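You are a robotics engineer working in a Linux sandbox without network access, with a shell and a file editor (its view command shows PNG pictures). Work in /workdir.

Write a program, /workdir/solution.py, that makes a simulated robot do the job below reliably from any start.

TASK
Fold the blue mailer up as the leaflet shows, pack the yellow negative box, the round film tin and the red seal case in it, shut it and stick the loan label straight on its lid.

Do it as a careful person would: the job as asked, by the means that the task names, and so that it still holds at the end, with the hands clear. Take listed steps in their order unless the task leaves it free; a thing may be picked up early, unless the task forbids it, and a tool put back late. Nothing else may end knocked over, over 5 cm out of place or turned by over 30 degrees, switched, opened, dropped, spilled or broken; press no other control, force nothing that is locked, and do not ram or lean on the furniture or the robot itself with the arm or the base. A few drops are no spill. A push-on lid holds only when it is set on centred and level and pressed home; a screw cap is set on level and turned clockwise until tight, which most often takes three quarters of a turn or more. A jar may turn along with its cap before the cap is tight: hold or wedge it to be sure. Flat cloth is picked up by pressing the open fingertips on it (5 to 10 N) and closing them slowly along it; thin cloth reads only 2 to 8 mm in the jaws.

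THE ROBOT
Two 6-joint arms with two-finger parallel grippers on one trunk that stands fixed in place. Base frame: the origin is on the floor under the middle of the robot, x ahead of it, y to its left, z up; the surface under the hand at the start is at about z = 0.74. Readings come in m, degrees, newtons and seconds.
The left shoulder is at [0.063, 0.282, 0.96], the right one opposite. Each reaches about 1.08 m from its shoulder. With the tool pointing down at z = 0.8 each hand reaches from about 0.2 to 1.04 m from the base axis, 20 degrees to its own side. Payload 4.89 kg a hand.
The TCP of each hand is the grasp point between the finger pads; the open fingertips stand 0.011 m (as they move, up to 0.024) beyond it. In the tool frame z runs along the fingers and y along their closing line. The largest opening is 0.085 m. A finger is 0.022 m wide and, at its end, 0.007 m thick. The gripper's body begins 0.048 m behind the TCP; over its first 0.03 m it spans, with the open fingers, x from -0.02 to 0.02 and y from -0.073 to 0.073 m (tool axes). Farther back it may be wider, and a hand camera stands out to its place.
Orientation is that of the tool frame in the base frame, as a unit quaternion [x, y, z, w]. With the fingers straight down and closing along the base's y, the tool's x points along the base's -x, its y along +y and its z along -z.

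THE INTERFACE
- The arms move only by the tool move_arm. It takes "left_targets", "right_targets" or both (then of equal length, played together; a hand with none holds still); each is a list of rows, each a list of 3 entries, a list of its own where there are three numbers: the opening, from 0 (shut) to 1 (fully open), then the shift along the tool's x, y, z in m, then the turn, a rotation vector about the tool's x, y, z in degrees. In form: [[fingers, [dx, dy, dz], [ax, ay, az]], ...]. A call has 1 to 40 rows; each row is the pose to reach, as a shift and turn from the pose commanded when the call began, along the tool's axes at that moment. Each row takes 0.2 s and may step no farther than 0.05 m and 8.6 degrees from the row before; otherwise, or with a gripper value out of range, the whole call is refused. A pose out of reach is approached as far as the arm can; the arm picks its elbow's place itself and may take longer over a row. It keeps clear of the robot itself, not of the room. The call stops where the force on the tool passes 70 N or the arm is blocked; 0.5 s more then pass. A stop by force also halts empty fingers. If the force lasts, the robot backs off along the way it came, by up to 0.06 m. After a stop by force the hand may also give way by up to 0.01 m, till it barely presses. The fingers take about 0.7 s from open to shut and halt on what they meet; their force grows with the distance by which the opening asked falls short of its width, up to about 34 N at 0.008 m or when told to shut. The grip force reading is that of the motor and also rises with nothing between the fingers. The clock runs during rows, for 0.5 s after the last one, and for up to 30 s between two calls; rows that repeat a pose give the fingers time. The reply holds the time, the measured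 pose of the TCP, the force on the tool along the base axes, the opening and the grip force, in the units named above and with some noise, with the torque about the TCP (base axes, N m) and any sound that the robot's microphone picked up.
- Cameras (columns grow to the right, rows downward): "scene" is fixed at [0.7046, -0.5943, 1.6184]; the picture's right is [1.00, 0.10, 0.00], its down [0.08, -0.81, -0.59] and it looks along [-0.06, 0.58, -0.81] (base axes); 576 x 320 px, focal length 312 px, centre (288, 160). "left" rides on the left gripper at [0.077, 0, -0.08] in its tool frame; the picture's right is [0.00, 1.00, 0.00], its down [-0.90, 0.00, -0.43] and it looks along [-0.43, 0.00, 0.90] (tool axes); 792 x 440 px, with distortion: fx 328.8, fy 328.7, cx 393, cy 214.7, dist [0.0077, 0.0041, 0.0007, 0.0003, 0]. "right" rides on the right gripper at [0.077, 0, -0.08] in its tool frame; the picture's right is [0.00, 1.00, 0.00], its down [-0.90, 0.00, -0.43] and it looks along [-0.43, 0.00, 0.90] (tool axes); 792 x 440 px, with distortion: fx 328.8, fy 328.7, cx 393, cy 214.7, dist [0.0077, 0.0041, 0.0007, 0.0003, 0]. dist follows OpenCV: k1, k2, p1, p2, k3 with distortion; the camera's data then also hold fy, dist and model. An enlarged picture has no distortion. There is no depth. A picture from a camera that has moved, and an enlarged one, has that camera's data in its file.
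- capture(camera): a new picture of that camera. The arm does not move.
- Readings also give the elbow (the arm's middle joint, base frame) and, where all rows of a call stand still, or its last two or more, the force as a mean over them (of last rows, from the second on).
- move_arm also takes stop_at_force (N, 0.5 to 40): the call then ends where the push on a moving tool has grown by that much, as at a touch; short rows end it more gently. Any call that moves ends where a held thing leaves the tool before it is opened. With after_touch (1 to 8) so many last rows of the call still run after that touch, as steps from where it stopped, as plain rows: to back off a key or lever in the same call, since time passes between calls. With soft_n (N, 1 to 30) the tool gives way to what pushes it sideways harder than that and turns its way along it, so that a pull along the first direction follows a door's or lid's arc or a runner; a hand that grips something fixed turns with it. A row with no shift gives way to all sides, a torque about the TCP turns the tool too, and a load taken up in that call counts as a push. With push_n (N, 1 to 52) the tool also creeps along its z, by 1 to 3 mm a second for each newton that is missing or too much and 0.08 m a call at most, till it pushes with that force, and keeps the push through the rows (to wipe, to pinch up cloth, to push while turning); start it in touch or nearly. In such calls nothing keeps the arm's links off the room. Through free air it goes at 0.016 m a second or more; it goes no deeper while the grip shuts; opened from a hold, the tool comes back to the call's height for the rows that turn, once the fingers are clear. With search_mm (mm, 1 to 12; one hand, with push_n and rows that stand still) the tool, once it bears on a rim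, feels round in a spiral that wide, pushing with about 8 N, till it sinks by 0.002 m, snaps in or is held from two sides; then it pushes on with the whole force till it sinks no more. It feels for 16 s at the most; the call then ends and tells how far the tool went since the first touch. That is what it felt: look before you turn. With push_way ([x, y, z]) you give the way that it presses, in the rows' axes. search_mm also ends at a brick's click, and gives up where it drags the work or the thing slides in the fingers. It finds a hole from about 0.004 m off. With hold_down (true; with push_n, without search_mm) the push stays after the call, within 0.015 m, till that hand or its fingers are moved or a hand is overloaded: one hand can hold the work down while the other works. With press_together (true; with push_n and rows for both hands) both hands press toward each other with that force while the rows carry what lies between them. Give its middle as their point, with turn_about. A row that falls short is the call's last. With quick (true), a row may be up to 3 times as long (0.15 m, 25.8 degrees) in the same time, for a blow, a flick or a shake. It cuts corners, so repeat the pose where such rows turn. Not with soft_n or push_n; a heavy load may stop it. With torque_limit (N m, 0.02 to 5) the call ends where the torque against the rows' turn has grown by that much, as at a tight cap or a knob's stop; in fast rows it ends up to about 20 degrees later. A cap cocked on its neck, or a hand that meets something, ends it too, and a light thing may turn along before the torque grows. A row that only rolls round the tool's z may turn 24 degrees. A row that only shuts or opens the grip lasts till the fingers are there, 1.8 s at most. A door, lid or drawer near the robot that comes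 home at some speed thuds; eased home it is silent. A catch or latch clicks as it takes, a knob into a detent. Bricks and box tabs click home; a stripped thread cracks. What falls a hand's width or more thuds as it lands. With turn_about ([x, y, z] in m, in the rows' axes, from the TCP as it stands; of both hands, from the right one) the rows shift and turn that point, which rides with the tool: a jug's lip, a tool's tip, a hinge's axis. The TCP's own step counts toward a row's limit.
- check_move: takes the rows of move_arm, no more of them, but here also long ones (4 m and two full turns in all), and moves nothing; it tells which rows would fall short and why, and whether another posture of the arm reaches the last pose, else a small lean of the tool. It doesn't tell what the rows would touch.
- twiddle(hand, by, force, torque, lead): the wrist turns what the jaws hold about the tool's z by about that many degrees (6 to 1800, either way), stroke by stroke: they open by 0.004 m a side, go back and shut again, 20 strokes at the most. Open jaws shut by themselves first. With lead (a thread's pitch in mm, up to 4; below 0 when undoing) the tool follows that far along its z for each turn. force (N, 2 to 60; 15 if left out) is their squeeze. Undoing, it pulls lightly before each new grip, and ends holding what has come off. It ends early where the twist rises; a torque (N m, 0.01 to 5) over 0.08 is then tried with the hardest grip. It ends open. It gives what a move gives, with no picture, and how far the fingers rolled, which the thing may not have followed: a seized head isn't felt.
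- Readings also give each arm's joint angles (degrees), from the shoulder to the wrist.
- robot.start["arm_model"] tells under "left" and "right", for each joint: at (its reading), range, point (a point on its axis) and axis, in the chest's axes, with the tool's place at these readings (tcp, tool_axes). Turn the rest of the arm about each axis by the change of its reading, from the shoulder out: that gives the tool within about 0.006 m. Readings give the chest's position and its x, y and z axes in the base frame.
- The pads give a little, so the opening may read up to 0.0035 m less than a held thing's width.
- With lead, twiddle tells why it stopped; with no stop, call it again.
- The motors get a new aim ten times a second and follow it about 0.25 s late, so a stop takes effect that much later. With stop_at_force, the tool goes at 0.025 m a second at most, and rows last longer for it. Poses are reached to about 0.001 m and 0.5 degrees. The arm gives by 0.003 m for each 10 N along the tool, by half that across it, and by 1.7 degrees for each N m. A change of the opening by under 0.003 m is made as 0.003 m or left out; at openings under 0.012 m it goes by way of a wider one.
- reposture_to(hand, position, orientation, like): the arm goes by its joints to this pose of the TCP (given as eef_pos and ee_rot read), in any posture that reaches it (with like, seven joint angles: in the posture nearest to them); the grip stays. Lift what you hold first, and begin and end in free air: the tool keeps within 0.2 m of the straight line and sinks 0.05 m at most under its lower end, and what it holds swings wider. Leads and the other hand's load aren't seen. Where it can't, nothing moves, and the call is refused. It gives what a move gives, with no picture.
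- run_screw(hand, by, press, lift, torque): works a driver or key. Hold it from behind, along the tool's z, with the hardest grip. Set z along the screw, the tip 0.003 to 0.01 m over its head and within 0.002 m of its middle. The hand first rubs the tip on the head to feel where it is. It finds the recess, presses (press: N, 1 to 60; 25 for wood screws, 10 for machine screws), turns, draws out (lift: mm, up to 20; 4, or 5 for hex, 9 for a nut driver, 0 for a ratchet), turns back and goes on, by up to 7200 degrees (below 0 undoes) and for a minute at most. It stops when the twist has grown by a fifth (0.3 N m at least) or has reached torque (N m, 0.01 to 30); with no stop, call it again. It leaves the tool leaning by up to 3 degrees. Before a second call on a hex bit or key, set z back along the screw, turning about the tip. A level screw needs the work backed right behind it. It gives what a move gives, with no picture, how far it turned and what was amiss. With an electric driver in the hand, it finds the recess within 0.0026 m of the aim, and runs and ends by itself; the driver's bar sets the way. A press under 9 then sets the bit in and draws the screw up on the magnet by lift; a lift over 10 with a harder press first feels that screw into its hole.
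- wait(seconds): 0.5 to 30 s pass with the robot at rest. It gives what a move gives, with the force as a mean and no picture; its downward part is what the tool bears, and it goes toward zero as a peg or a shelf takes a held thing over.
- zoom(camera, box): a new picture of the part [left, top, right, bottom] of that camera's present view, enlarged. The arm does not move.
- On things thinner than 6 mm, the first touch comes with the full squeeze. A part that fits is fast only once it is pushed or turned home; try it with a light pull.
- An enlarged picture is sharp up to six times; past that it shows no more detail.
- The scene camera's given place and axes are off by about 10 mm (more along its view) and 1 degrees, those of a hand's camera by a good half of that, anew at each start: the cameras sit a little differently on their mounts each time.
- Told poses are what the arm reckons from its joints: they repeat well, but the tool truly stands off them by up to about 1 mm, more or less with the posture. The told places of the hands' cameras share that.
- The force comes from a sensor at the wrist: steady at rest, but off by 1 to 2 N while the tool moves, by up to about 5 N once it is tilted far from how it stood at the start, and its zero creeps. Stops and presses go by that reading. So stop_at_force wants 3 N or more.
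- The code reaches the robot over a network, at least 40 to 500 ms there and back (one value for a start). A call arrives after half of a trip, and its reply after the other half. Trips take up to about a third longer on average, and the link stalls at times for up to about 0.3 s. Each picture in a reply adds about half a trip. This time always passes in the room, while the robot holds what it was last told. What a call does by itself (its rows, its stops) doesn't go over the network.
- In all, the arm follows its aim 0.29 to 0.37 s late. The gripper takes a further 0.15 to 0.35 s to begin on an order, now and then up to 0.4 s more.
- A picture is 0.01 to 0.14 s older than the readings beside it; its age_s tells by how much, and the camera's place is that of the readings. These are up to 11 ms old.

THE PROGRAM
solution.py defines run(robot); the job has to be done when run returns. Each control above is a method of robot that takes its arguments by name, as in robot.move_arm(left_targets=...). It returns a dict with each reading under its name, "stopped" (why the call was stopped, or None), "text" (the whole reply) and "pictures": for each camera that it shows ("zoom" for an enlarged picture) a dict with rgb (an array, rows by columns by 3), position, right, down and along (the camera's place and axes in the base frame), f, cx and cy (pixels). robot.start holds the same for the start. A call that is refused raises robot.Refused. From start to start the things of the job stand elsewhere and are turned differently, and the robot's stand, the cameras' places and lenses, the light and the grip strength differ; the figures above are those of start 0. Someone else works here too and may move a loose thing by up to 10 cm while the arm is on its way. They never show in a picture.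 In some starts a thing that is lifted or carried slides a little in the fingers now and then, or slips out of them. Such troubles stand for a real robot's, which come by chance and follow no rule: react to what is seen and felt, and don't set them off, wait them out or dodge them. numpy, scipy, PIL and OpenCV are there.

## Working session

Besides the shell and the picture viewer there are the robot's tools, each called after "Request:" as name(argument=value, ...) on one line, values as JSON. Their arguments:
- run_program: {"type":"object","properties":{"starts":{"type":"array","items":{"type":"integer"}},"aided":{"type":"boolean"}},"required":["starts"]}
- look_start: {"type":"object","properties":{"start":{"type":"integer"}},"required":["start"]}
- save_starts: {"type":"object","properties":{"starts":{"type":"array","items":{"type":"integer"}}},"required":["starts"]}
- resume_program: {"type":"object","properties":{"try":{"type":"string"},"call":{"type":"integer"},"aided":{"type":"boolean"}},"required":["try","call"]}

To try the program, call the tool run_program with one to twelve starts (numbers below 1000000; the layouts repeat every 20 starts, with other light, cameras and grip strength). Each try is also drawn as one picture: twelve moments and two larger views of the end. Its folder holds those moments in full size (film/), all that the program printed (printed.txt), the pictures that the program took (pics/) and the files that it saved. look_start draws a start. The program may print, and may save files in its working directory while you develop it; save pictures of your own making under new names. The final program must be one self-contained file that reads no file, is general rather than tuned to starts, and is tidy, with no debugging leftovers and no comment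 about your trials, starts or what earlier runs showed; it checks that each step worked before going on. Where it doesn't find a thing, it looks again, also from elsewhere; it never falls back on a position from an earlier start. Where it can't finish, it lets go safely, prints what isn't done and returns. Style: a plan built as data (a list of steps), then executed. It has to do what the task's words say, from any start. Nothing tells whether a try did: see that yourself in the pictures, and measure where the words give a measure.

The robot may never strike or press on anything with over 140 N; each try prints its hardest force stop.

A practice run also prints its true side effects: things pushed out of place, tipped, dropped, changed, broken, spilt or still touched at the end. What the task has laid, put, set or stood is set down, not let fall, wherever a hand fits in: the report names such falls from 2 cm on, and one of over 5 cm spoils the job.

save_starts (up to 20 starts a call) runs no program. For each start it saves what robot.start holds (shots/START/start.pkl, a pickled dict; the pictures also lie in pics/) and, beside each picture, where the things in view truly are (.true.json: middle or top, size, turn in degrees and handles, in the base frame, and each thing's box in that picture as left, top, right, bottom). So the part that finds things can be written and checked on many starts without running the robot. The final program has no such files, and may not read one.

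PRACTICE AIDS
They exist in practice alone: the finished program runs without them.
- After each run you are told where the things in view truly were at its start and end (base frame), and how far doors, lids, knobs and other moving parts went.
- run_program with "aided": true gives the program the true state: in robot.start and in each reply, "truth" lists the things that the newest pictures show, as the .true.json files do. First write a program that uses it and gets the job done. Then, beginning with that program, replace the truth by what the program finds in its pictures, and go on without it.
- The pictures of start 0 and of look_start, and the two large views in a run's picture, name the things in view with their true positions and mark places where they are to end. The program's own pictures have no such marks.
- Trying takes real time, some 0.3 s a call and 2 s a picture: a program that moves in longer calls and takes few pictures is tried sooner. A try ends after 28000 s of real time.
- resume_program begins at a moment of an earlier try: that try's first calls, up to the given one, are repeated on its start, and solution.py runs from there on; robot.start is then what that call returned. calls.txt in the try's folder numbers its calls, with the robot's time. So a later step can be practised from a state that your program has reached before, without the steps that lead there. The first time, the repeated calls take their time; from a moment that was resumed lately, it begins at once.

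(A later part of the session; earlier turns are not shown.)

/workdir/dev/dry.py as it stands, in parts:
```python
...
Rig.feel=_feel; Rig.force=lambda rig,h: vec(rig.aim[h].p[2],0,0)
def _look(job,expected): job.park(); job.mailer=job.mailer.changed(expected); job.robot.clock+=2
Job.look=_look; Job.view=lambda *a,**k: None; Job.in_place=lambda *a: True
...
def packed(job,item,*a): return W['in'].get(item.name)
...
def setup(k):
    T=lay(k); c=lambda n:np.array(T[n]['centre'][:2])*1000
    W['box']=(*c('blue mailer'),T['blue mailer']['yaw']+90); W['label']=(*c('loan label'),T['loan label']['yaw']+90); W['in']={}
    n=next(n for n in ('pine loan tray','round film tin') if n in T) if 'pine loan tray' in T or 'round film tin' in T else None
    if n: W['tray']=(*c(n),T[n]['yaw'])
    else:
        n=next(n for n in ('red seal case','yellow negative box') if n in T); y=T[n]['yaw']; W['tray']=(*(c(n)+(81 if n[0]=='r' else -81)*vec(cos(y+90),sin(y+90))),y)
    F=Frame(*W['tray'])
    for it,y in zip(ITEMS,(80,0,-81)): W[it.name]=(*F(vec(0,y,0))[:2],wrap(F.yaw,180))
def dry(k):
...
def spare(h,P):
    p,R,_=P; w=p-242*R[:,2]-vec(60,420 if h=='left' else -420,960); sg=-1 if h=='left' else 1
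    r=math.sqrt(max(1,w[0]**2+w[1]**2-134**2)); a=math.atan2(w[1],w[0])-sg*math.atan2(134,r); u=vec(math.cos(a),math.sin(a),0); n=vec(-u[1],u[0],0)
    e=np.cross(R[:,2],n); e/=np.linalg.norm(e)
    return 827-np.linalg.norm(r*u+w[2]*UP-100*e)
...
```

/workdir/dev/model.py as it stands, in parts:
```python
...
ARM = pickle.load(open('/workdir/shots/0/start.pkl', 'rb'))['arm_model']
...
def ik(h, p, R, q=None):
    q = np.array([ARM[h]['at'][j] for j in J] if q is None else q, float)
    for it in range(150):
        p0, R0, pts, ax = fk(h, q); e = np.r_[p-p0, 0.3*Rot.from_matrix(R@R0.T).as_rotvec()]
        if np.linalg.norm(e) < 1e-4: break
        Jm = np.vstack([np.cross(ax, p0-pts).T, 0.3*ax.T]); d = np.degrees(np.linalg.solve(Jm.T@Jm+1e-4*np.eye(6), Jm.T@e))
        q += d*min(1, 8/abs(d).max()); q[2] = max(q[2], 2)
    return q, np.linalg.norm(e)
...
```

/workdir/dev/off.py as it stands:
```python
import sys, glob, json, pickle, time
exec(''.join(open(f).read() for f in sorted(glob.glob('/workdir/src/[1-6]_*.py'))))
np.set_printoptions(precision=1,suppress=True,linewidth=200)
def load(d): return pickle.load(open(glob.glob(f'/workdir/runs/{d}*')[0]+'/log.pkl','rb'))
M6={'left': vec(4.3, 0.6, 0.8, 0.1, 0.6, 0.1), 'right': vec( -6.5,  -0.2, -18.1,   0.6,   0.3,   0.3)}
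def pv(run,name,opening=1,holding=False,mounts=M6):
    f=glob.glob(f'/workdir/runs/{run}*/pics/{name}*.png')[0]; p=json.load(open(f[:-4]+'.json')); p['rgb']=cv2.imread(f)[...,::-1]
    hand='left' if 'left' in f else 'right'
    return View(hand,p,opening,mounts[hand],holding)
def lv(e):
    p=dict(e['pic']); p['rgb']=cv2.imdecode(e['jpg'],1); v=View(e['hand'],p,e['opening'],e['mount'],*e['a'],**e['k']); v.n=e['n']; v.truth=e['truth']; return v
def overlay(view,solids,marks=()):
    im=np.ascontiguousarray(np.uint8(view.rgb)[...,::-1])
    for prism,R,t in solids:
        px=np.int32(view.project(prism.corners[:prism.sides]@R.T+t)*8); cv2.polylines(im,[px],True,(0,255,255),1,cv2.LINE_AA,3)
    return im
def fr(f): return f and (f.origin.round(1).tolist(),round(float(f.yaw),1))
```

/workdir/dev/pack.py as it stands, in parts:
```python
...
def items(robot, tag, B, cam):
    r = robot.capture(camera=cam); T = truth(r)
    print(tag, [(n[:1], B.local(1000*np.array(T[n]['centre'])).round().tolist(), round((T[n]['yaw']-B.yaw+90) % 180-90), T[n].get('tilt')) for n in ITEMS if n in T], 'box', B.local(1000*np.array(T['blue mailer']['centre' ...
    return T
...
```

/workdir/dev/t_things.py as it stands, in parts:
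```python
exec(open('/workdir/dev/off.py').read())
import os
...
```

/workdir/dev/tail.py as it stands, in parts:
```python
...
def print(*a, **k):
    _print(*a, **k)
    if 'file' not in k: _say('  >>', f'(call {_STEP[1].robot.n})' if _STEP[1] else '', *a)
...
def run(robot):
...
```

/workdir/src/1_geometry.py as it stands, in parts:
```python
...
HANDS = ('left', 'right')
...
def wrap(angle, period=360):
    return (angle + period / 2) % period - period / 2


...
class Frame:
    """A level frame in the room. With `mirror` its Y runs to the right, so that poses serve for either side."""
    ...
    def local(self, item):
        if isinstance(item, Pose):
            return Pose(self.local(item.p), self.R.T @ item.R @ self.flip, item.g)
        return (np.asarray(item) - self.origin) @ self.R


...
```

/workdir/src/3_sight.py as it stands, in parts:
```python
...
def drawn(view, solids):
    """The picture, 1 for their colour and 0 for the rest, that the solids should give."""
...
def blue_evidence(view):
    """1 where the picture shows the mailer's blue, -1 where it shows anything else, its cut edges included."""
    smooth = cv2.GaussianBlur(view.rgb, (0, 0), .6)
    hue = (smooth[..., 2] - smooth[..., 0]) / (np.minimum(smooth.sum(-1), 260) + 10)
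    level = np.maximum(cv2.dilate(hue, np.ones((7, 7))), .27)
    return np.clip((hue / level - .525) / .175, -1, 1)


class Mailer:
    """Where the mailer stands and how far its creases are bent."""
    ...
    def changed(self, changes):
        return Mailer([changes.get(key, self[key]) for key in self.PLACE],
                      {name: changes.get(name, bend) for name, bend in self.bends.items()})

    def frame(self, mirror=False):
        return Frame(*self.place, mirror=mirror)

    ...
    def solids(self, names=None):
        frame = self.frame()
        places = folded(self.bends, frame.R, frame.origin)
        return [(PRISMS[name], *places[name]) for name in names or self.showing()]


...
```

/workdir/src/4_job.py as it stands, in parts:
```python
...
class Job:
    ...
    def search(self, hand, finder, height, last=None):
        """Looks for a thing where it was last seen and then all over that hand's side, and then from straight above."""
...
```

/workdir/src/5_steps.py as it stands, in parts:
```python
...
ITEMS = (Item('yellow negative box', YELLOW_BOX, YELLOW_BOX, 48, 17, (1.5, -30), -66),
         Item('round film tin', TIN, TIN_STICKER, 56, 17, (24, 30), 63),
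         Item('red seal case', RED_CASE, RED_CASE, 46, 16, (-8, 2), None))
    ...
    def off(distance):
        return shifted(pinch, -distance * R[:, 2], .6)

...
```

View /workdir/runs/054_start316/film.png

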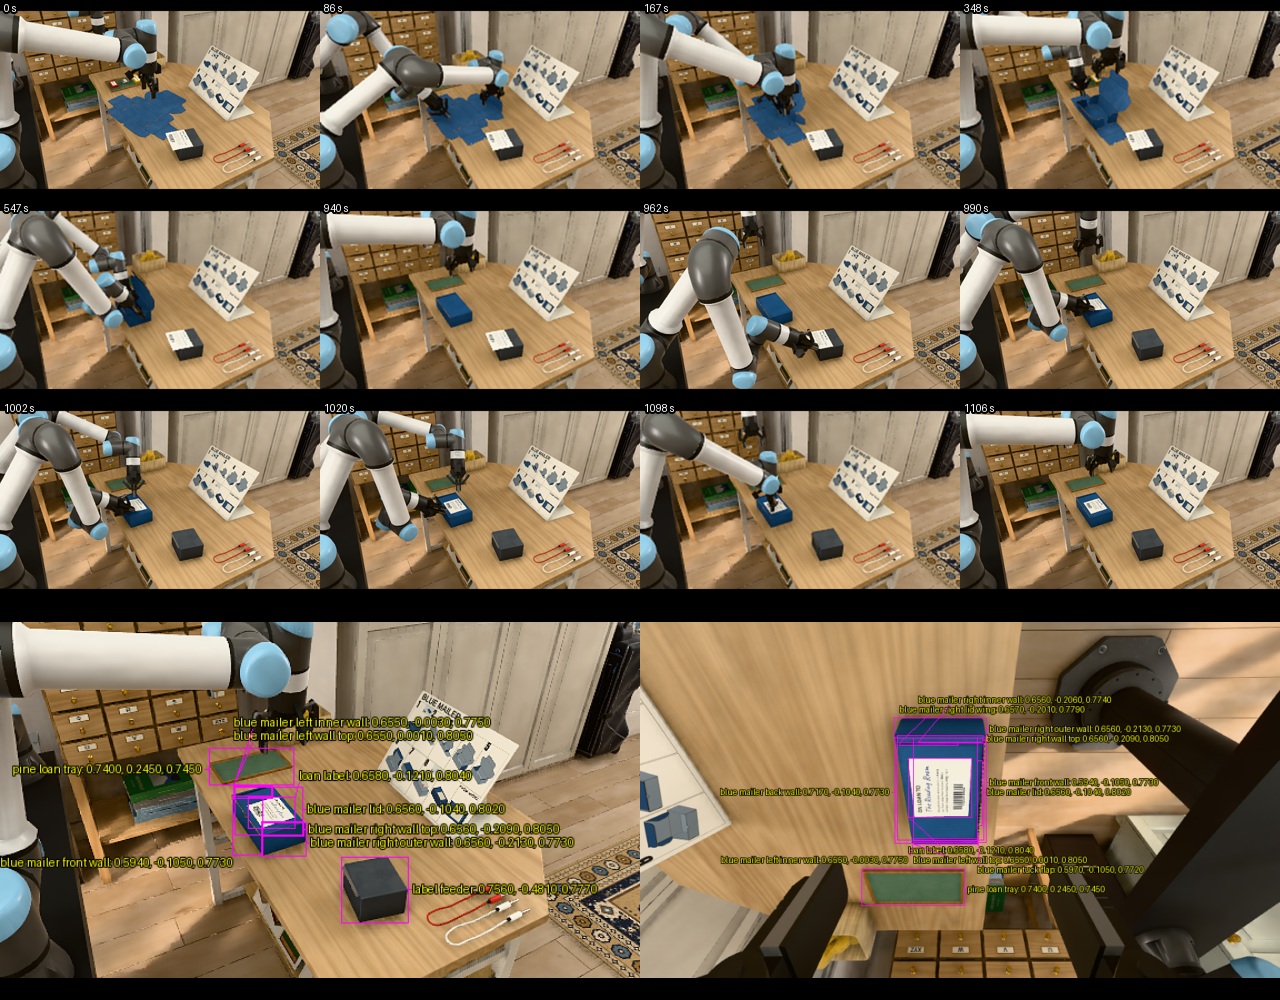

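```bash
cd /workdir; cat > /tmp/a.py <<'E'
import sys; sys.argv=['x']
exec(open('/workdir/dev/dry.py').read().split("if __name__")[0])
def load(d): return pickle.load(open(glob.glob(f'/workdir/runs/{d}*')[0]+'/log.pkl','rb'))
print(M.ARM['right']['range'])
L=load('054_start339')
for e in L:
    if e['kind']=='play' and e['n'][1] in (384,385):
        print(e['text'][:900]); print(e['mailer'])
        for p in e['paths']['right']+[e['measured']['right']]:
            print(np.round(p[0]),round(spare('right',p)),M.ik('right',p[0]/1000,p[1]))
E
python3 /tmp/a.py
```

```text
[[-170.0, 170.0], [-95.0, 112.0], [0.0, 0.0], [2.0, 164.0], [-66.0, 273.0], [-170.0, 170.0], [-175.0, 175.0]]
clock: 937.7
left_eef_pos: [0.6568, 0.2675, 0.8249]
left_ee_rot: [0.698, 0.698, -0.112, 0.117]
left_wrist_force: [-5.1, 0.0, 23.6]
left_still pressing with: 25
left_moment: [-0.43, 0.12, -0.12]
left_width: 0.0
left_grasp_force: 18.2
left_joint angles: [-5.7, 29.0, 0.0, 105.5, 132.9, 71.4, -96.0]
left_elbow: [0.2661, 0.4341, 1.3321]
right_eef_pos: [0.7052, 0.1246, 0.9876]
right_ee_rot: [0.705, -0.704, -0.06, 0.059]
right_wrist_force: [-1.0, 0.5, 0.0]
right_moment: [-0.05, -0.14, 0.04]
right_width: 0.0368
right_grasp_force: 0.0
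right_joint angles: [29.6, 69.2, 0.0, 1.4, 62.2, 85.2, -60.9]
right_elbow: [0.402, -0.2179, 1.111]
right hand out of reach, approached as far as the arm can: row 11 (row 11: joint 3 at its end (1 is at the shoulder); short by 0.022 m and 0.0 degrees)
right joints allow a turn about the tool's z of: [230.0, -110.0]
chest position: [-0.0007, -0.0003, 0.96]
chest axes:
(array([647., 146.,   0.]), {'front': np.float64(89.37685722830552), 'back': np.float64(90.00632920826261), 'lid': np.float64(0.28885315946332457), 'flap': np.float64(62.06670049142257), 'Lfront ear': np.float64(91.09853223728857), 'Lback ear': np.float64(87.52549043811379), 'Louter': np.float64(89.74923056176871), 'Ltop': 90.0, 'Linner': 90.0, 'Lwing': np.float64(91.84826422913672), 'Rfront ear': np.float64(91.38041062970909), 'Rback ear': np.float64(87.97594212206664), 'Router': np.float64(89.69068144766128), 'Rtop': 90.0, 'Rinner': 90.0, 'Rwing': np.float64(92.42560568736897)})
[ 708.   46. 1011.] 42 (array([ 25.,  52.,  32.,  75.,  86., -66.]), np.float64(9.321952058405981e-06))
[707. 146. 981.] -3 (array([ 31.,  76.,   2.,  55.,  85., -60.]), np.float64(0.13836109406592315))
[707. 146. 961.] 4 (array([ 31.,  75.,   2.,  60.,  85., -60.]), np.float64(0.07914707683022197))
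[705. 125. 988.] 11 (array([ 30.,  67.,   5.,  64.,  85., -61.]), np.float64(6.940375110683297e-05))
clock: 939.6
left_eef_pos: [0.6568, 0.2675, 0.8249]
left_ee_rot: [0.698, 0.698, -0.112, 0.117]
left_wrist_force: [-5.4, 0.3, 24.0]
left_still pressing with: 25
left_moment: [-0.45, 0.11, -0.11]
left_width: 0.0
left_grasp_force: 17.5
left_joint angles: [-5.7, 29.0, 0.0, 105.5, 132.9, 71.4, -96.0]
left_elbow: [0.2661, 0.4341, 1.3321]
right_eef_pos: [0.7056, 0.1234, 0.9926]
right_ee_rot: [0.705, -0.704, -0.06, 0.057]
right_wrist_force: [-1.0, 0.9, -0.3]
right_moment: [-0.1, -0.12, 0.05]
right_width: 0.0368
right_grasp_force: 0.1
right_joint angles: [29.5, 69.0, 0.0, 1.2, 62.0, 85.2, -60.9]
right_elbow: [0.402, -0.2179, 1.1121]
right hand out of reach, approached as far as the arm can: row 1 (row 1: joint 3 at its end (1 is at the shoulder); short by 0.007 m and 0.0 degrees)
right joints allow a turn about the tool's z of: [230.0, -110.0]
chest position: [-0.0007, -0.0003, 0.96]
chest axes: 
(array([647., 146.,   0.]), {'front': np.float64(89.37685722830552), 'back': np.float64(90.00632920826261), 'lid': np.float64(0.28885315946332457), 'flap': np.float64(62.06670049142257), 'Lfront ear': np.float64(91.09853223728857), 'Lback ear': np.float64(87.52549043811379), 'Louter': np.float64(89.74923056176871), 'Ltop': 90.0, 'Linner': 90.0, 'Lwing': np.float64(91.84826422913672), 'Rfront ear': np.float64(91.38041062970909), 'Rback ear': np.float64(87.97594212206664), 'Router': np.float64(89.69068144766128), 'Rtop': 90.0, 'Rinner': 90.0, 'Rwing': np.float64(92.42560568736897)})
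[ 709.  125. 1012.] -1 (array([ 29.,  73.,   2.,  54.,  85., -61.]), np.float64(0.12554078563974921))
[ 709.  125. 1015.] -2 (array([ 29.,  74.,   2.,  53.,  85., -61.]), np.float64(0.13480025869039053))
[706. 123. 993.] 11 (array([ 30.,  67.,   4.,  64.,  85., -61.]), np.float64(5.170575337098144e-05))
```

```bash
cd /workdir; cat > /tmp/b.py <<'E'
exec(open('/workdir/dev/off.py').read())
def dump(run,a,b,hand,name):
    L=load(run); ims=[]
    for e in L:
        if e['kind']=='view' and a<=e['n']<=b:
            T={t['name']:t for t in e['truth'] or []}; r=T.get(name)
            print(e['n'],e['hand'],r and (np.round(np.array(r['centre'])*1000),round(r['yaw']),r.get('tilt')))
            if e['k'] or e['n']==58: v=lv(e); ims.append(cv2.putText(cv2.resize(overlay(v,Mailer(*e['state']['mailer']).solids() if e['n']==58 else []),None,fx=.66,fy=.66),run[-3:]+' '+str(e['n']),(5,20),0,.7,(0,255,0),2))
        if e['kind']=='play' and a<=e['n'][1]<=b and hand in e['paths']: print('   play',e['n'],(e['why'] or '')[:60],np.round(e['measured'][hand][0]),re.search(hand+r'_width: (\S+)',e['text']).group(1),re.search(hand+r'_wrist_force: (.*)',e['text']).group(1))
    return ims
ims=dump('054_start339',58,58,'left','blue mailer')+dump('054_start339',254,296,'left','round film tin')+dump('054_start321',203,240,'left','yellow negative box')
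while len(ims)%3: ims.append(ims[0]*0)
cv2.imwrite('/tmp/o.png',np.vstack([np.hstack(ims[k:k+3]) for k in range(0,len(ims),3)]))
E
python3 /tmp/b.py
```

```text
58 left (array([651., 106., 741.]), -87, 0)
   play (254, 254)  [ 661.  500. 1088.] 0.0852 [-0.5, -0.3, 0.2]
255 left (array([669., 489., 753.]), 7, 0)
   play (256, 256)  [670. 486. 989.] 0.0852 [-0.8, 0.2, 0.6]
257 left (array([669., 489., 753.]), 7, 0)
   play (258, 258)  [662. 489. 857.] 0.0724 [0.6, 0.3, 0.7]
259 left (array([669., 489., 753.]), 7, 0)
   play (260, 260)  [662. 489. 797.] 0.0724 [0.5, 0.5, 0.8]
   play (261, 261) stopped in row 14 (left hand): the force on the tool changed [662. 489. 763.] 0.0724 [1.1, -0.2, 1.9]
   play (262, 262)  [662. 489. 769.] 0.0724 [0.8, 0.4, 0.4]
   play (263, 263)  [662. 489. 769.] 0.0472 [0.9, 0.2, 0.6]
   play (264, 264)  [ 653.  489. 1015.] 0.0472 [0.8, 0.4, 0.0]
   play (265, 265)  [ 616.  322. 1085.] 0.0852 [0.5, 1.0, -0.6]
266 left (array([670., 566., 753.]), 7, 0)
267 right (array([670., 566., 753.]), 7, 0)
   play (268, 268)  [ 661.  500. 1088.] 0.0852 [-0.8, -0.5, 0.0]
269 left (array([670., 566., 753.]), 7, 0)
   play (270, 270)  [671. 564. 990.] 0.0852 [-0.2, -0.3, 0.5]
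271 left (array([670., 566., 753.]), 7, 0)
   play (272, 272)  [663. 566. 858.] 0.0724 [0.6, 0.2, 0.8]
273 left (array([670., 566., 753.]), 7, 0)
   play (274, 274)  [662. 566. 797.] 0.0724 [0.6, -0.1, 0.9]
   play (275, 275) stopped in row 14 (left hand): the force on the tool changed [663. 566. 763.] 0.0724 [0.9, 0.6, 1.4]
   play (276, 276)  [662. 566. 769.] 0.0724 [0.9, 0.4, -0.1]
   play (277, 277)  [662. 566. 770.] 0.0556 [0.8, 0.3, 0.4]
   play (278, 278) stopped in row 6 (left hand): the held thing left the tool;  [662. 566. 847.] 0.0468 [0.8, 0.0, 0.2]
   play (279, 279)  [ 653.  565. 1015.] 0.0472 [0.5, 0.3, -0.1]
   play (280, 280)  [ 618.  321. 1085.] 0.0852 [0.2, 1.0, -0.1]
281 left (array([667., 573., 753.]), 7, 0)
282 right (array([667., 573., 753.]), 7, 0)
   play (283, 283)  [ 660.  500. 1088.] 0.0852 [-0.6, -0.5, 0.4]
284 left (array([667., 573., 753.]), 7, 0)
   play (285, 285)  [668. 572. 990.] 0.0852 [-0.6, -0.3, 0.4]
286 left (array([667., 573., 753.]), 7, 0)
   play (287, 287)  [660. 573. 857.] 0.072 [0.5, 0.0, 1.0]
288 left (array([667., 573., 753.]), 7, 0)
   play (289, 289)  [660. 573. 798.] 0.072 [0.5, 0.3, 1.1]
   play (290, 290) stopped in row 13 (left hand): the force on the tool changed [660. 573. 769.] 0.0724 [0.0, -0.7, 2.7]
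   play (291, 291)  [659. 574. 775.] 0.072 [0.3, 0.3, 0.1]
   play (292, 292)  [659. 574. 775.] 0.0548 [0.3, 0.5, 0.0]
   play (293, 293)  [659. 574. 864.] 0.0548 [0.7, 0.6, -0.3]
   play (294, 294)  [658. 174. 854.] 0.0548 [0.3, 0.6, 0.0]
295 right (array([665., 174., 832.]), 5, 0)
296 left (array([666., 174., 832.]), 5, 0)
   play (203, 203)  [771. 401. 799.] 0.064 [0.0, -0.7, 1.6]
   play (204, 204) stopped in row 14 (left hand): the force on the tool changed [771. 401. 766.] 0.064 [0.2, -0.4, 2.6]
   play (205, 205)  [770. 401. 771.] 0.064 [0.0, -1.2, 0.8]
   play (206, 206)  [770. 401. 772.] 0.0472 [0.0, -0.7, 2.0]
   play (207, 207)  [770. 401. 859.] 0.0472 [-0.1, -0.7, 0.1]
   play (208, 208)  [620.   2. 855.] 0.0472 [-0.9, -0.6, -0.5]
209 right (array([626.,   2., 836.]), 0, 0)
210 left (array([626.,   2., 836.]), 0, 0)
   play (211, 211)  [630.   2. 854.] 0.0472 [-1.0, -0.6, -0.1]
   play (212, 212)  [630.   2. 840.] 0.0472 [-0.8, -0.4, -0.4]
   play (213, 213) stopped in row 5 (left hand): the force on the tool changed  [630.   2. 830.] 0.0468 [-1.2, -0.3, -0.8]
   play (214, 214)  [768. 401. 860.] 0.0468 [-0.1, -0.6, 1.2]
   play (215, 215)  [768. 402. 845.] 0.0468 [-0.2, -0.6, 1.4]
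   play (216, 216) stopped in row 20 (left hand): the force on the tool changed [769. 401. 774.] 0.0468 [0.0, -0.8, 0.8]
   play (217, 217)  [769. 401. 775.] 0.0553 [-0.1, -0.7, 1.4]
   play (218, 218)  [768. 401. 862.] 0.0553 [-0.2, -1.0, 0.8]
   play (219, 219)  [ 768.  410. 1015.] 0.0553 [-0.2, -1.0, 1.1]
   play (220, 220)  [ 610.  211. 1086.] 0.0852 [-0.1, 0.1, 1.3]
221 left (array([768., 395., 753.]), -90, 0)
222 right (array([768., 395., 753.]), -90, 0)
   play (223, 223)  [ 684.  401. 1088.] 0.0852 [-0.5, -0.8, -0.2]
224 left (array([768., 395., 753.]), -90, 0)
   play (225, 225)  [770. 390. 990.] 0.0852 [-0.4, -1.0, -0.6]
226 left (array([768., 395., 753.]), -90, 0)
   play (227, 227)  [769. 401. 859.] 0.064 [0.1, -1.0, 1.2]
228 left (array([768., 395., 753.]), -90, 0)
   play (229, 229)  [769. 401. 799.] 0.064 [-0.2, -0.8, 1.7]
   play (230, 230) stopped in row 14 (left hand): the force on the tool changed [769. 401. 766.] 0.064 [0.5, -0.7, 2.1]
   play (231, 231)  [769. 401. 771.] 0.064 [-0.2, -0.5, 0.5]
   play (232, 232)  [769. 401. 772.] 0.0472 [-0.4, -0.8, 0.9]
   play (233, 233)  [769. 401. 860.] 0.0472 [0.0, -0.5, 0.9]
   play (234, 234)  [624.   1. 856.] 0.0472 [-0.8, -0.3, -0.2]
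235 right (array([629.,   0., 838.]), 1, 0)
236 left (array([629.,   0., 838.]), 1, 0)
   play (237, 237)  [624.   2. 856.] 0.0472 [-1.0, 0.0, -0.4]
   play (238, 238)  [624.   2. 841.] 0.0472 [-0.9, -0.3, -0.2]
   play (239, 239) stopped in row 21 (left hand): the force on the tool changed [625.   2. 770.] 0.0472 [-0.9, -0.7, 0.0]
   play (240, 240)  [625.   2. 770.] 0.0553 [-1.1, -0.2, 0.2]
```

View /tmp/o.png

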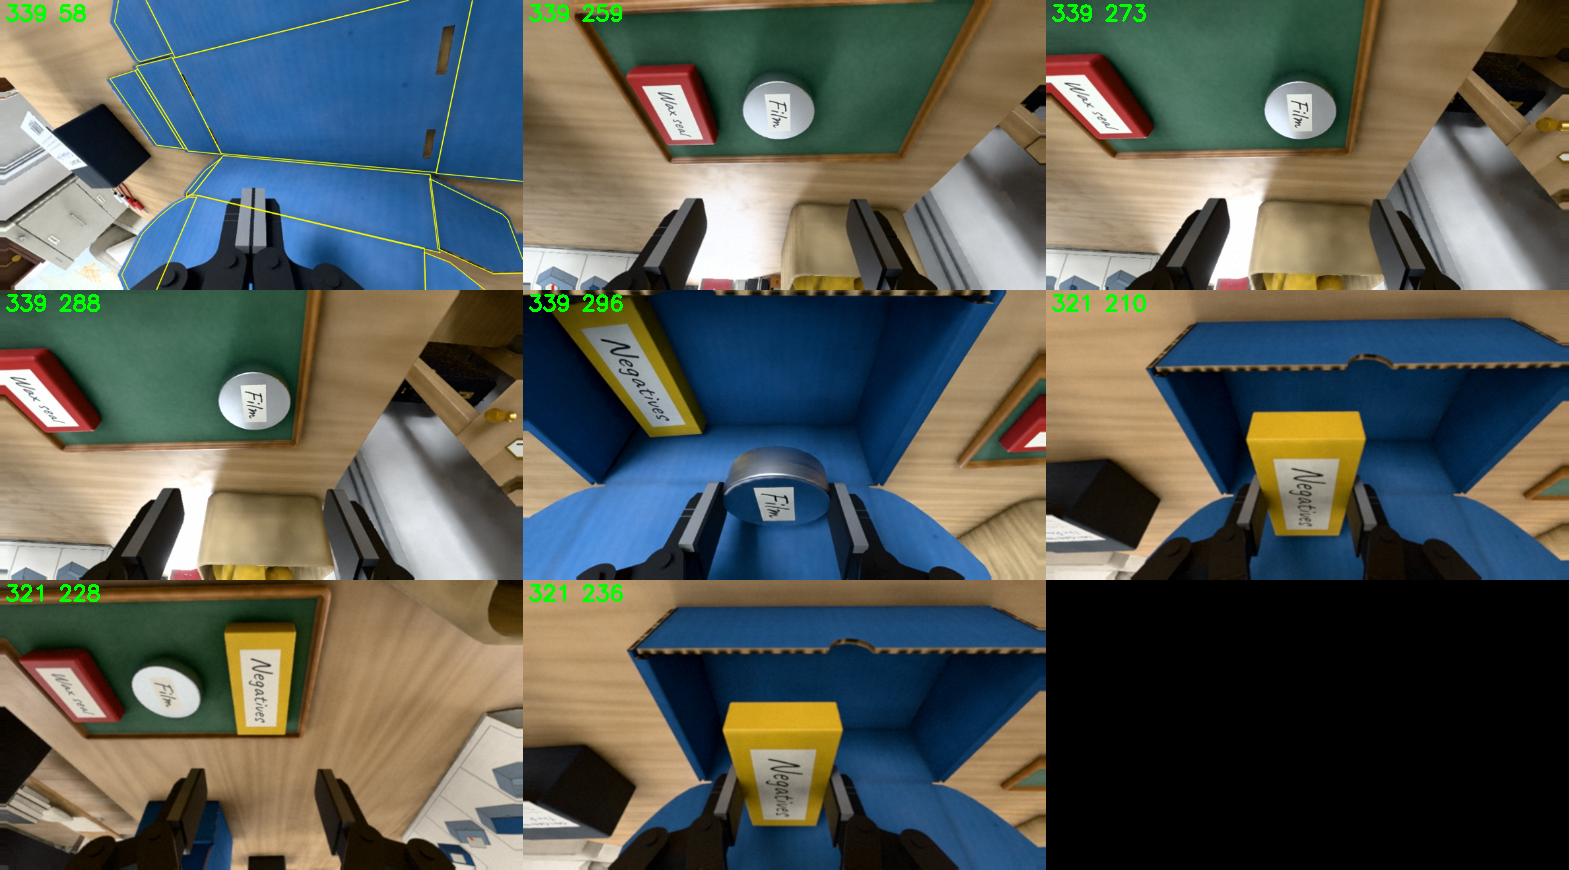

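```bash
cd /workdir; sed -n '/^\[15\]/,/^\[17\]/p' runs/054_start321/log.txt | cut -c1-200; sed -n '/^\[1\]/,/^\[2\]/p' runs/054_start323/log.txt | cut -c1-200;  sed -n '/^\[9\]/,/^\[10\]/p' runs/054_start339/log.txt | cut -c1-200; cat dev/show.py; cat > /tmp/a.py <<'E'
exec(open('/workdir/dev/off.py').read())
for f in sorted(glob.glob('runs/05[34]*/log.pkl')):
    r=f.split('/')[1]; L=load(r); k=0; out={}
    for e in L:
        if e['kind']=='step': k=e['k']
        if e['kind']=='track' and len(e['ns'])==2:
            g=e['got'][1]; keys={1:['back','lid','flap'],2:['front'],3:['Rfront ear','Rback ear'],4:['Lfront ear','Lback ear'],5:['front','back','lid'],13:['Rwing'],14:['Lwing'],15:['lid','flap'],16:['lid']}.get(k)
            if keys and (k>1 or g['back']>20): out.setdefault(k,[]).append('/'.join(str(round(g[q])) for q in keys))
    print(r,' '.join(f'{k}:{",".join(v)}' for k,v in out.items()))
E
python3 /tmp/a.py
```

```text
[15] call 335 t=849 fold the flap in
  track [348, 349] fit 0.79 3.3s x=629 y=28(30!) yaw=-0 flap=16(63!) Ltop=90(83!) Linner=90(97!) Rtop=90(80!) Rinner=90(99!)
  track [362, 363] fit 0.78 3.5s x=629 y=28 yaw=-0 lid=2 flap=66 Ltop=90(83!) Linner=90(97!) Rtop=90(80!)
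[16] call 363 t=934 shut the lid
  track [376, 377] fit 0.98 1.0s x=629 y=28(30!) yaw=-0 lid=94 flap=89 Ltop=90(83!) Linner=90(97!) Rtop=90(80!) Rinner=90(99!)
[17] call 377 t=970 lay the label on the lid
[1] call 17 t=26 fold the back wall up
  track [27, 28] fit 0.85 1.3s x=503 y=43 yaw=3
  >> (call 38) Hitch in "fold the back wall up": the edge has slipped off the finger
  track [42, 43] fit 0.85 1.6s x=500 y=40 yaw=4
  track [53, 54] fit 0.86 1.3s x=512 y=45 yaw=7
  track [81, 82] fit 0.89 2.6s x=511 y=45 yaw=8 back=90 lid=-21 flap=24 Lback ear=-36 Rback ear=-36
[2] call 82 t=193 fold the front wall up
[9] call 237 t=617 slide the yellow negative box to its end
  track [244, 245] fit 0.94 1.0s x=642 y=145 yaw=1 Ltop=90(86!) Rtop=90(82!) Rinner=90(97!)
  track [252, 253] fit 0.94 1.0s x=642 y=144 yaw=1 Ltop=90(86!) Rtop=90(82!) Rinner=90(97!)
[10] call 253 t=656 pack the round film tin
"""show.py RUN_START from to : plays in the mailer frame"""
exec(open('/workdir/dev/off.py').read())
L=load(sys.argv[1]); a,b=int(sys.argv[2]),int(sys.argv[3])
LAST={}
short=lambda n:n.replace('blue mailer ', '').replace('right ', 'R').replace('left ', 'L').replace('wall top', 'top').replace(' wall', '').replace('lid wing', 'wing').replace('tuck ', '')
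for e in L:
    if e['kind']=='play' and a<=e['n'][1]<=b:
        F=Frame(*e['mailer'][0]); t=e['text']
        g=lambda k:re.search(k+r'[^\[\d-]*(\[[^\]]*\]|[-\d.]+)',t)
        out=f"{e['n'][1]} t={g('clock').group(1)} "
        for h in e['paths']:
            A=F.local(Pose(*e['paths'][h][-1])); M=F.local(Pose(*e['measured'][h]))
            tip=lambda P:P.p+P.R[:,2]*tip_length(P.g)
            f=np.array(json.loads(g(h+'_wrist_force').group(1)))@F.R
            out+=f"| {h[0]} aim {tip(A)} g{A.g*85:.0f} off {M.p-A.p} F {f} w {1000*float(g(h+'_width').group(1)):.1f} "
        if e.get('truth'):
            TT={t['name']:t for t in e['truth']}; now={short(n):round(t['now']) for n,t in TT.items() if 'now' in t and n.startswith('blue')}
            for n,t in TT.items():
                if n in('blue mailer','loan label','yellow negative box','round film tin','red seal case'): now[n.split()[-1]]=tuple(np.r_[F.local(1000*vec(*t['centre'])),wrap(t['yaw']-F.yaw+90*(n[0]=='b'),180)].round().astype(int).tolist())
            ch={k:v for k,v in now.items() if k not in LAST or abs(np.array(v)-LAST[k]).max()>1}; LAST.update(ch); out+=' '.join(f'{k}={v}' for k,v in ch.items()).replace(', ',',')
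        print(out, (e['why'] or '')[:25], [l for l in e['text'].splitlines() if 'heard' in l] or '')
053_start301 1:89/-20/25 2:92 3:92/88 4:91/88 5:87/90/122
053_start302 1:90/-20/24 2:92 3:-35/-36,92/89 4:93/89 5:86/89/2 13:92 14:93 15:0/64 16:94
053_start315 1:89/-20/25 2:92 3:90/90 4:93/87 5:86/89/1 13:90 14:92 15:0/63 16:94
053_start316 
054_start316 1:88/-20/26 2:92 3:92/90 4:96/89 5:86/89/2 13:93 14:94 15:1/64 16:92
054_start321 1:89/-20/26 2:91 3:91/90 4:91/88 5:85/90/0 13:92 14:91 15:-1/16,2/66 16:94
054_start323 1:90/-21/24 2:92 3:91/88 4:91/88 5:85/90/1 13:91 14:92 15:0/63 16:94
054_start339 1:89/-20/26 2:0,94 3:91/87 4:92/88 5:86/90/1 13:91 14:92 15:0/62 16:0,0,0,0
```

```bash
cd /workdir; cat > /tmp/a.py <<'E'
exec(open('/workdir/dev/off.py').read())
ims=[]
for r,ns in (('054_start321',(348,349)),('054_start339',(244,245))):
    L=load(r); V={e['n']:e for e in L if e['kind']=='view'}; t=[e for e in L if e['kind']=='track' and e['ns'][0]==ns[0]][0]
    m=Mailer(*t['got']); row=[]
    for n in ns:
        v=lv(V[n]); a=overlay(v,m.solids() if r[-1]=='1' else [])[40:400,270:520]; b=cv2.cvtColor(np.uint8(blue_evidence(v)*127+128),cv2.COLOR_GRAY2BGR)[40:400,270:520]; row+=[a,b]
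    ims.append(np.hstack(row))
cv2.imwrite('/tmp/o.png',cv2.resize(np.vstack(ims),None,fx=1.4,fy=1.4))
class Jb: pass
for f in sorted(glob.glob('runs/05[34]*/log.pkl')):
    r=f.split('/')[1]; L=load(r); V={e['n']:e for e in L if e['kind']=='view'}; k=0
    for e in L:
        if e['kind']=='step': k=e['k']
        if e['kind']=='track' and len(e['ns'])==2 and 8<=k<=12:
            j=Jb(); j.mailer=Mailer(*e['got']); j.views=[lv(V[n]) for n in e['ns']]; T={t['name']:t for v in j.views for t in v.truth}; it=ITEMS[(k-8)//2]
            b=T.get('blue mailer'); F=Frame(*np.array(b['centre'][:2])*1000,b['yaw']+90) if b else j.mailer.frame(); t=T.get(it.name)
            print(r[-3:],k,packed(j,it),t and (F.local(np.array(t['centre'])*1000)[:2],round(wrap(t['yaw']-F.yaw,180))))
E
python3 /tmp/a.py
```

```text
302 8 [  1.  -30.2  -0.1] (array([  0.6, -30. ]), 0)
302 9 [  1.8 -62.8   3.9] (array([  1.2, -62. ]), 4)
302 10 [21.9 32.  -1. ] (array([21.9, 30.8]), 0)
302 11 [25.  64.8  0. ] (array([25.8, 63.9]), 1)
302 12 [-9.9  2.3 -0.2] (array([-9.1,  2.7]), 0)
315 8 [  0.4 -30.5  -0.3] (array([  0.5, -30. ]), 0)
315 9 [  0.2 -64.9   3.4] (array([  1.1, -65. ]), 4)
315 10 [19.6 29.8  3.3] (array([20.5, 29.4]), 4)
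315 11 [23.6 62.1  0.4] (array([22.9, 61.4]), 2)
315 12 None (array([-28.1, 233.5]), -19)
315 12 None (array([-28.1, 233.5]), -19)
315 12 [0.9 1.6 0. ] (array([-0.,  2.]), 1)
316 8 [  4.2 -30.    0.1] (array([  3., -29.]), 0)
316 9 [  4.6 -63.8   2.8] (array([  4., -63.]), 2)
316 10 [24.2 31.8 -1. ] (array([24., 32.]), 0)
316 11 [26.3 64.1  2.2] (array([26., 64.]), 2)
316 12 [-6.5  3.1 -0.2] (array([-7.,  4.]), 0)
321 8 None (array([139., 362.]), -90)
321 8 [  0.9 -31.7  -0. ] (array([  1., -32.]), 1)
321 9 [  1.7 -66.5   3.3] (array([  0.8, -67. ]), 3)
321 10 [24.  28.3 -1.8] (array([23.5, 27.6]), -1)
321 11 [28.  61.  -1.1] (array([28.1, 60.5]), 0)
321 12 [-7.6  1.  -0.5] (array([-7. ,  1.1]), 0)
323 8 [  3.9 -29.9   0.1] (array([  3., -29.]), -1)
323 9 [  4.3 -64.4   3.2] (array([  4., -63.]), 3)
323 10 [25.5 31.8 -0.7] (array([26., 32.]), 0)
323 11 [27.9 64.3  1.1] (array([28., 63.]), 1)
323 12 [-5.2  3.5  0.6] (array([-6.,  4.]), 0)
339 8 [  2.3 -27.1   0.2] (array([  2.5, -27. ]), 0)
339 9 [  4.8 -61.5   6. ] (array([  4.9, -61.1]), 6)
339 9 [  5.5 -65.4   6.2] (array([  5.9, -65.1]), 6)
339 10 None (array([ 35.4, 423.4]), 6)
339 10 None (array([ 32.5, 430.5]), 6)
339 10 [31.8 30.8  4.8] (array([32.5, 30.6]), 6)
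339 11 [31.8 63.9  4.2] (array([32.9, 63.6]), 3)
339 12 [-9.1  3.   0.1] (array([-9.1,  3.8]), 0)
```

View /tmp/o.png

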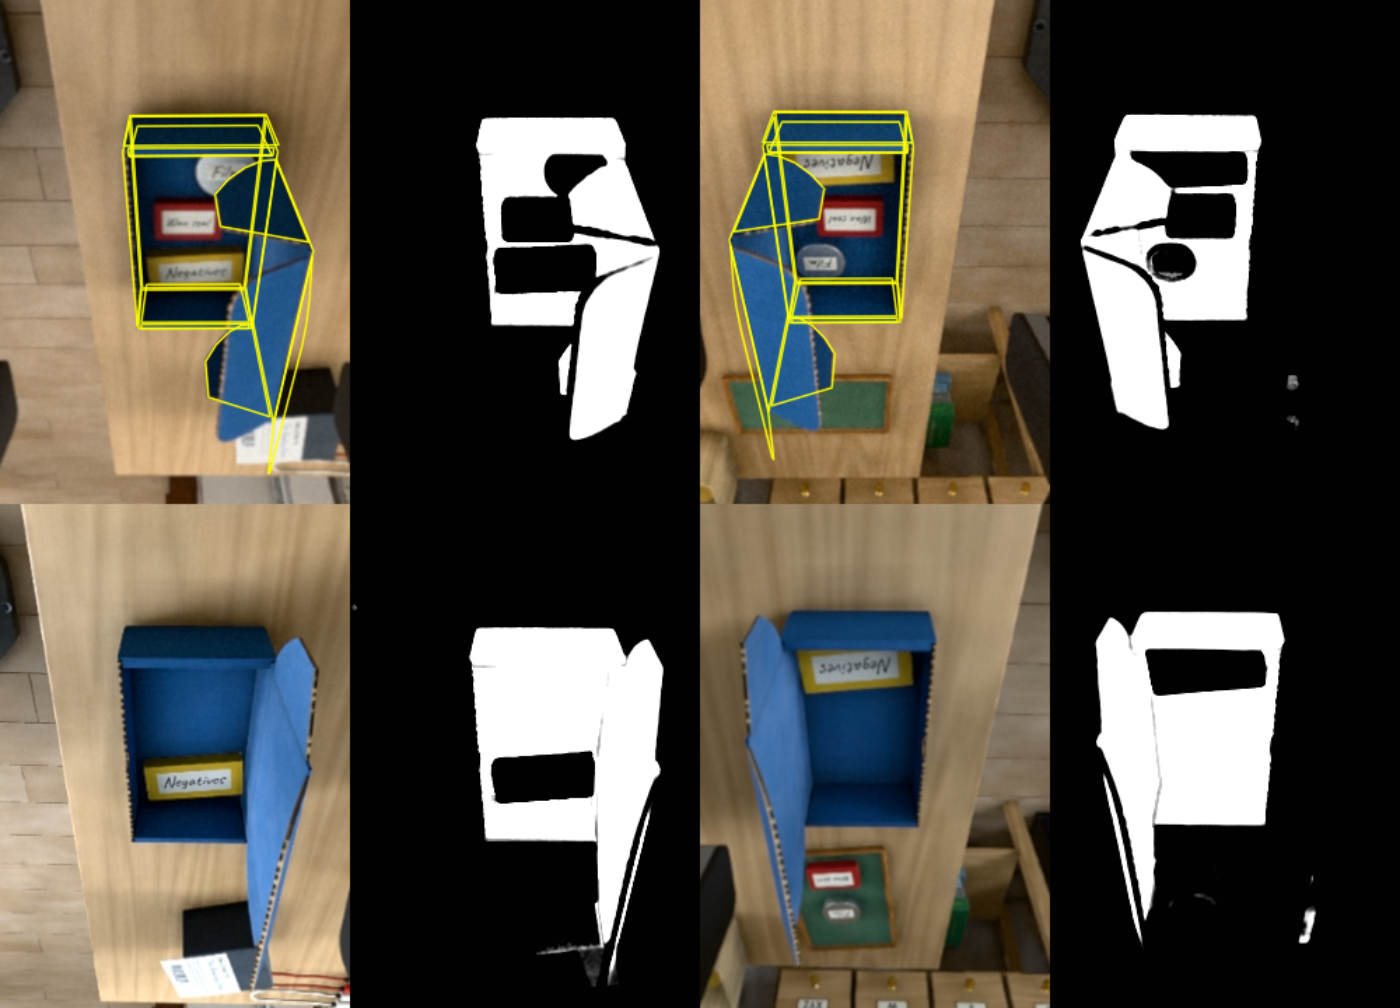

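```bash
cd /workdir; cat > /tmp/a.py <<'E'
exec(open('/workdir/dev/off.py').read())
L=load('054_start321'); V={e['n']:e for e in L if e['kind']=='view'}; t=[e for e in L if e['kind']=='track' and e['ns'][0]==348][0]
views=[lv(V[n]) for n in t['ns']]; b=Mailer(*t['before']); print(t['expected'],{k:round(v) for k,v in b.bends.items()})
W=[blue_evidence(v)*v.clear for v in views]
cover=lambda m:sum(float(np.vdot(drawn(v,m.solids()),w)) for v,w in zip(views,W))
print([(f,round(cover(b.changed({'flap':f})))) for f in range(0,100,8)])
print(cover(b.changed(t['expected'])),cover(b))
cv2.imwrite('/tmp/o.png',np.hstack([np.uint8(255*drawn(v,b.changed({'flap':f}).solids()))[40:400,270:520] for f in (16,63) for v in views]))
E
python3 /tmp/a.py
```

```text
{'lid': 2, 'flap': 64} {'front': 90, 'back': 92, 'lid': -3, 'flap': 22, 'Lfront ear': 91, 'Lback ear': 88, 'Louter': 90, 'Ltop': 90, 'Linner': 90, 'Lwing': 91, 'Rfront ear': 91, 'Rback ear': 90, 'Router': 91, 'Rtop': 90, 'Rinner': 90, 'Rwing': 92}
[(0, 13476), (8, 13618), (16, 13709), (24, 13383), (32, 12875), (40, 12936), (48, 13333), (56, 13970), (64, 15375), (72, 14325), (80, 14170), (88, 14088), (96, 14023)]
12502.13330078125 13613.3427734375
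```

```bash
cd /workdir; cat > /tmp/a.py <<'E'
exec(open('/workdir/dev/off.py').read())
for f in sorted(glob.glob('runs/05[34]*/log.pkl')):
    r=f.split('/')[1]; L=load(r); P=[e for e in L if e['kind']=='play']; out=[]
    for i,e in enumerate(P):
        if e['a'][:1]==(3,) or e['k'].get('step')==3:
            h=list(e['paths'])[0]
            if len(e['paths'][h])>12:
                F=Frame(*e['mailer'][0]); fo=lambda e,h:np.array(json.loads(re.search(h+r'_wrist_force: (.*)',e['text']).group(1)))@F.R
                o=HANDS[1-HANDS.index(h)]
                d=F.local(e['measured'][o][0])-F.local(P[i-1]['measured'][o][0])
                out.append(f"{e['step']}{h[0]}:{fo(e,h)-fo(P[i-1],h)}")
    print(r[-3:],' '.join(out))
E
python3 /tmp/a.py; python3 dev/show.py 054_start323 29 39;  python3 dev/show.py 054_start323 55 64
```

```text
301 1l:[11.1  2.9  3.2] 2r:[-9.9 -1.8  6.9]
302 1r:[ 0.4 -0.2 -0.2] 1r:[11.8 -4.4  2.7] 2r:[-11.   -4.3   8.8] 6l:[1.1 4.3 4.8] 7r:[-0.4 -4.8  6.5]
315 1r:[11.6 -4.   2.5] 2r:[-11.   -2.8   8.2] 6l:[-0.6  4.   3.9] 7r:[ 0.5 -2.8  3.5]
316 
316 1r:[12.  -4.3  2.6] 2r:[-11.3  -2.8  10.1] 6l:[0.1 5.2 4.1] 7r:[ 0.  -4.6  5.9]
321 1l:[11.1  3.9  3. ] 2r:[-10.1  -3.2   8.2] 6l:[0.7 4.4 4. ] 7r:[-0.9 -4.3  5.2]
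323 1l:[ 0.1 -0.7 -0.5] 1l:[12.4  3.4  4.3] 2r:[-12.   -5.4   9.1] 6l:[-0.5  4.5  3.7] 7r:[-0.2 -4.4  4.7]
339 1l:[13.4  4.5  3.9] 2r:[-11.2  -4.2   8.8] 6l:[-1.6  4.9  5. ] 7r:[ 0.1 -4.7  4.5]
29 t=48.9 | r aim [-65.  -25.   99.6] g0 off [-1.3 -0.3 -0.1] F [1.3 0.9 3.8] w 0.0   
31 t=51.1 | r aim [-40.   -0.   15.6] g0 off [ 0.1  0.2 -0.3] F [0.9 0.7 3.8] w 0.0   
32 t=52.9 | r aim [-39.9   0.1  -2.6] g0 off [ 0.   0.4 12.1] F [1.4 1.2 5.7] w 0.0  stopped in row 6 (right h 
33 t=55.1 | r aim [-39.9   0.5   9.5] g0 off [-0.  -0.2 -1.8] F [-1.2 -0.7 28.8] w 0.0   
34 t=60.1 | l aim [265.6  40.    9. ] g85 off [-0.7  0.2 -0.5] F [-0.8  0.  -0.1] w 85.1   
35 t=61.8 | l aim [264.9  40.2  -3.6] g85 off [ 0.7 -0.2  7.1] F [-1.1 -0.2  1.1] w 85.1  stopped in row 6 (left ha 
36 t=62.7 | l aim [265.6  40.    6. ] g85 off [-0.2  0.2 -1.1] F [-0.2  0.2 -0.1] w 85.1   
37 t=68.4 | l aim [239.9  40.   34.6] g85 off [-0.8 -0.4 -0.4] F [-0.1 -0.5 -0.6] w 85.1   
38 t=69.9 | l aim [265.6  40.   39.6] g85 off [-0.9  0.7 -0.7] F [-0.3 -0.3  0.5] w 85.1   
39 t=73.8 | l aim [266.4  40.7 264.4] g85 off [ 1.1 -0.7 -0.2] F [-0.4  0.1 -0.4] w 85.1   
55 t=102.7 | r aim [-65.  -25.   99.6] g0 off [ 1.  -0.3 -0.6] F [0.6 0.5 3.3] w 0.0   
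57 t=104.9 | r aim [-40.    0.   15.6] g0 off [-0.2 -0.1 -0.2] F [0.7 0.4 4. ] w 0.0   
58 t=106.7 | r aim [-40.1  -0.1  -2.5] g0 off [-0.1  0.1 12.1] F [1.1 1.  5.1] w 0.0  stopped in row 6 (right h 
59 t=109.0 | r aim [-40.2  -0.    9.6] g0 off [-0.1 -0.2 -1.9] F [-1.   0.  29.1] w 0.0   
60 t=113.9 | l aim [265.6  40.    9. ] g85 off [-0.7  0.4  0.1] F [-0.5 -0.1  0.3] w 85.1   
61 t=115.7 | l aim [264.9  40.4  -3. ] g85 off [ 0.7 -0.3  6.5] F [-1.3 -0.4  1.4] w 85.1  stopped in row 6 (left ha 
62 t=116.6 | l aim [265.6  40.    6. ] g85 off [-0.4  0.3 -0.9] F [ 0.1 -0.2 -0.2] w 85.1   
63 t=122.3 | l aim [239.1  40.   33.9] g85 off [4.1 1.8 2.4] F [12.5  3.2  4.1] w 85.6   
64 t=123.8 | l aim [265.6  40.   39.6] g85 off [-0.4  0.1 -0.1] F [-1.  -0.1  0.1] w 85.1   
```

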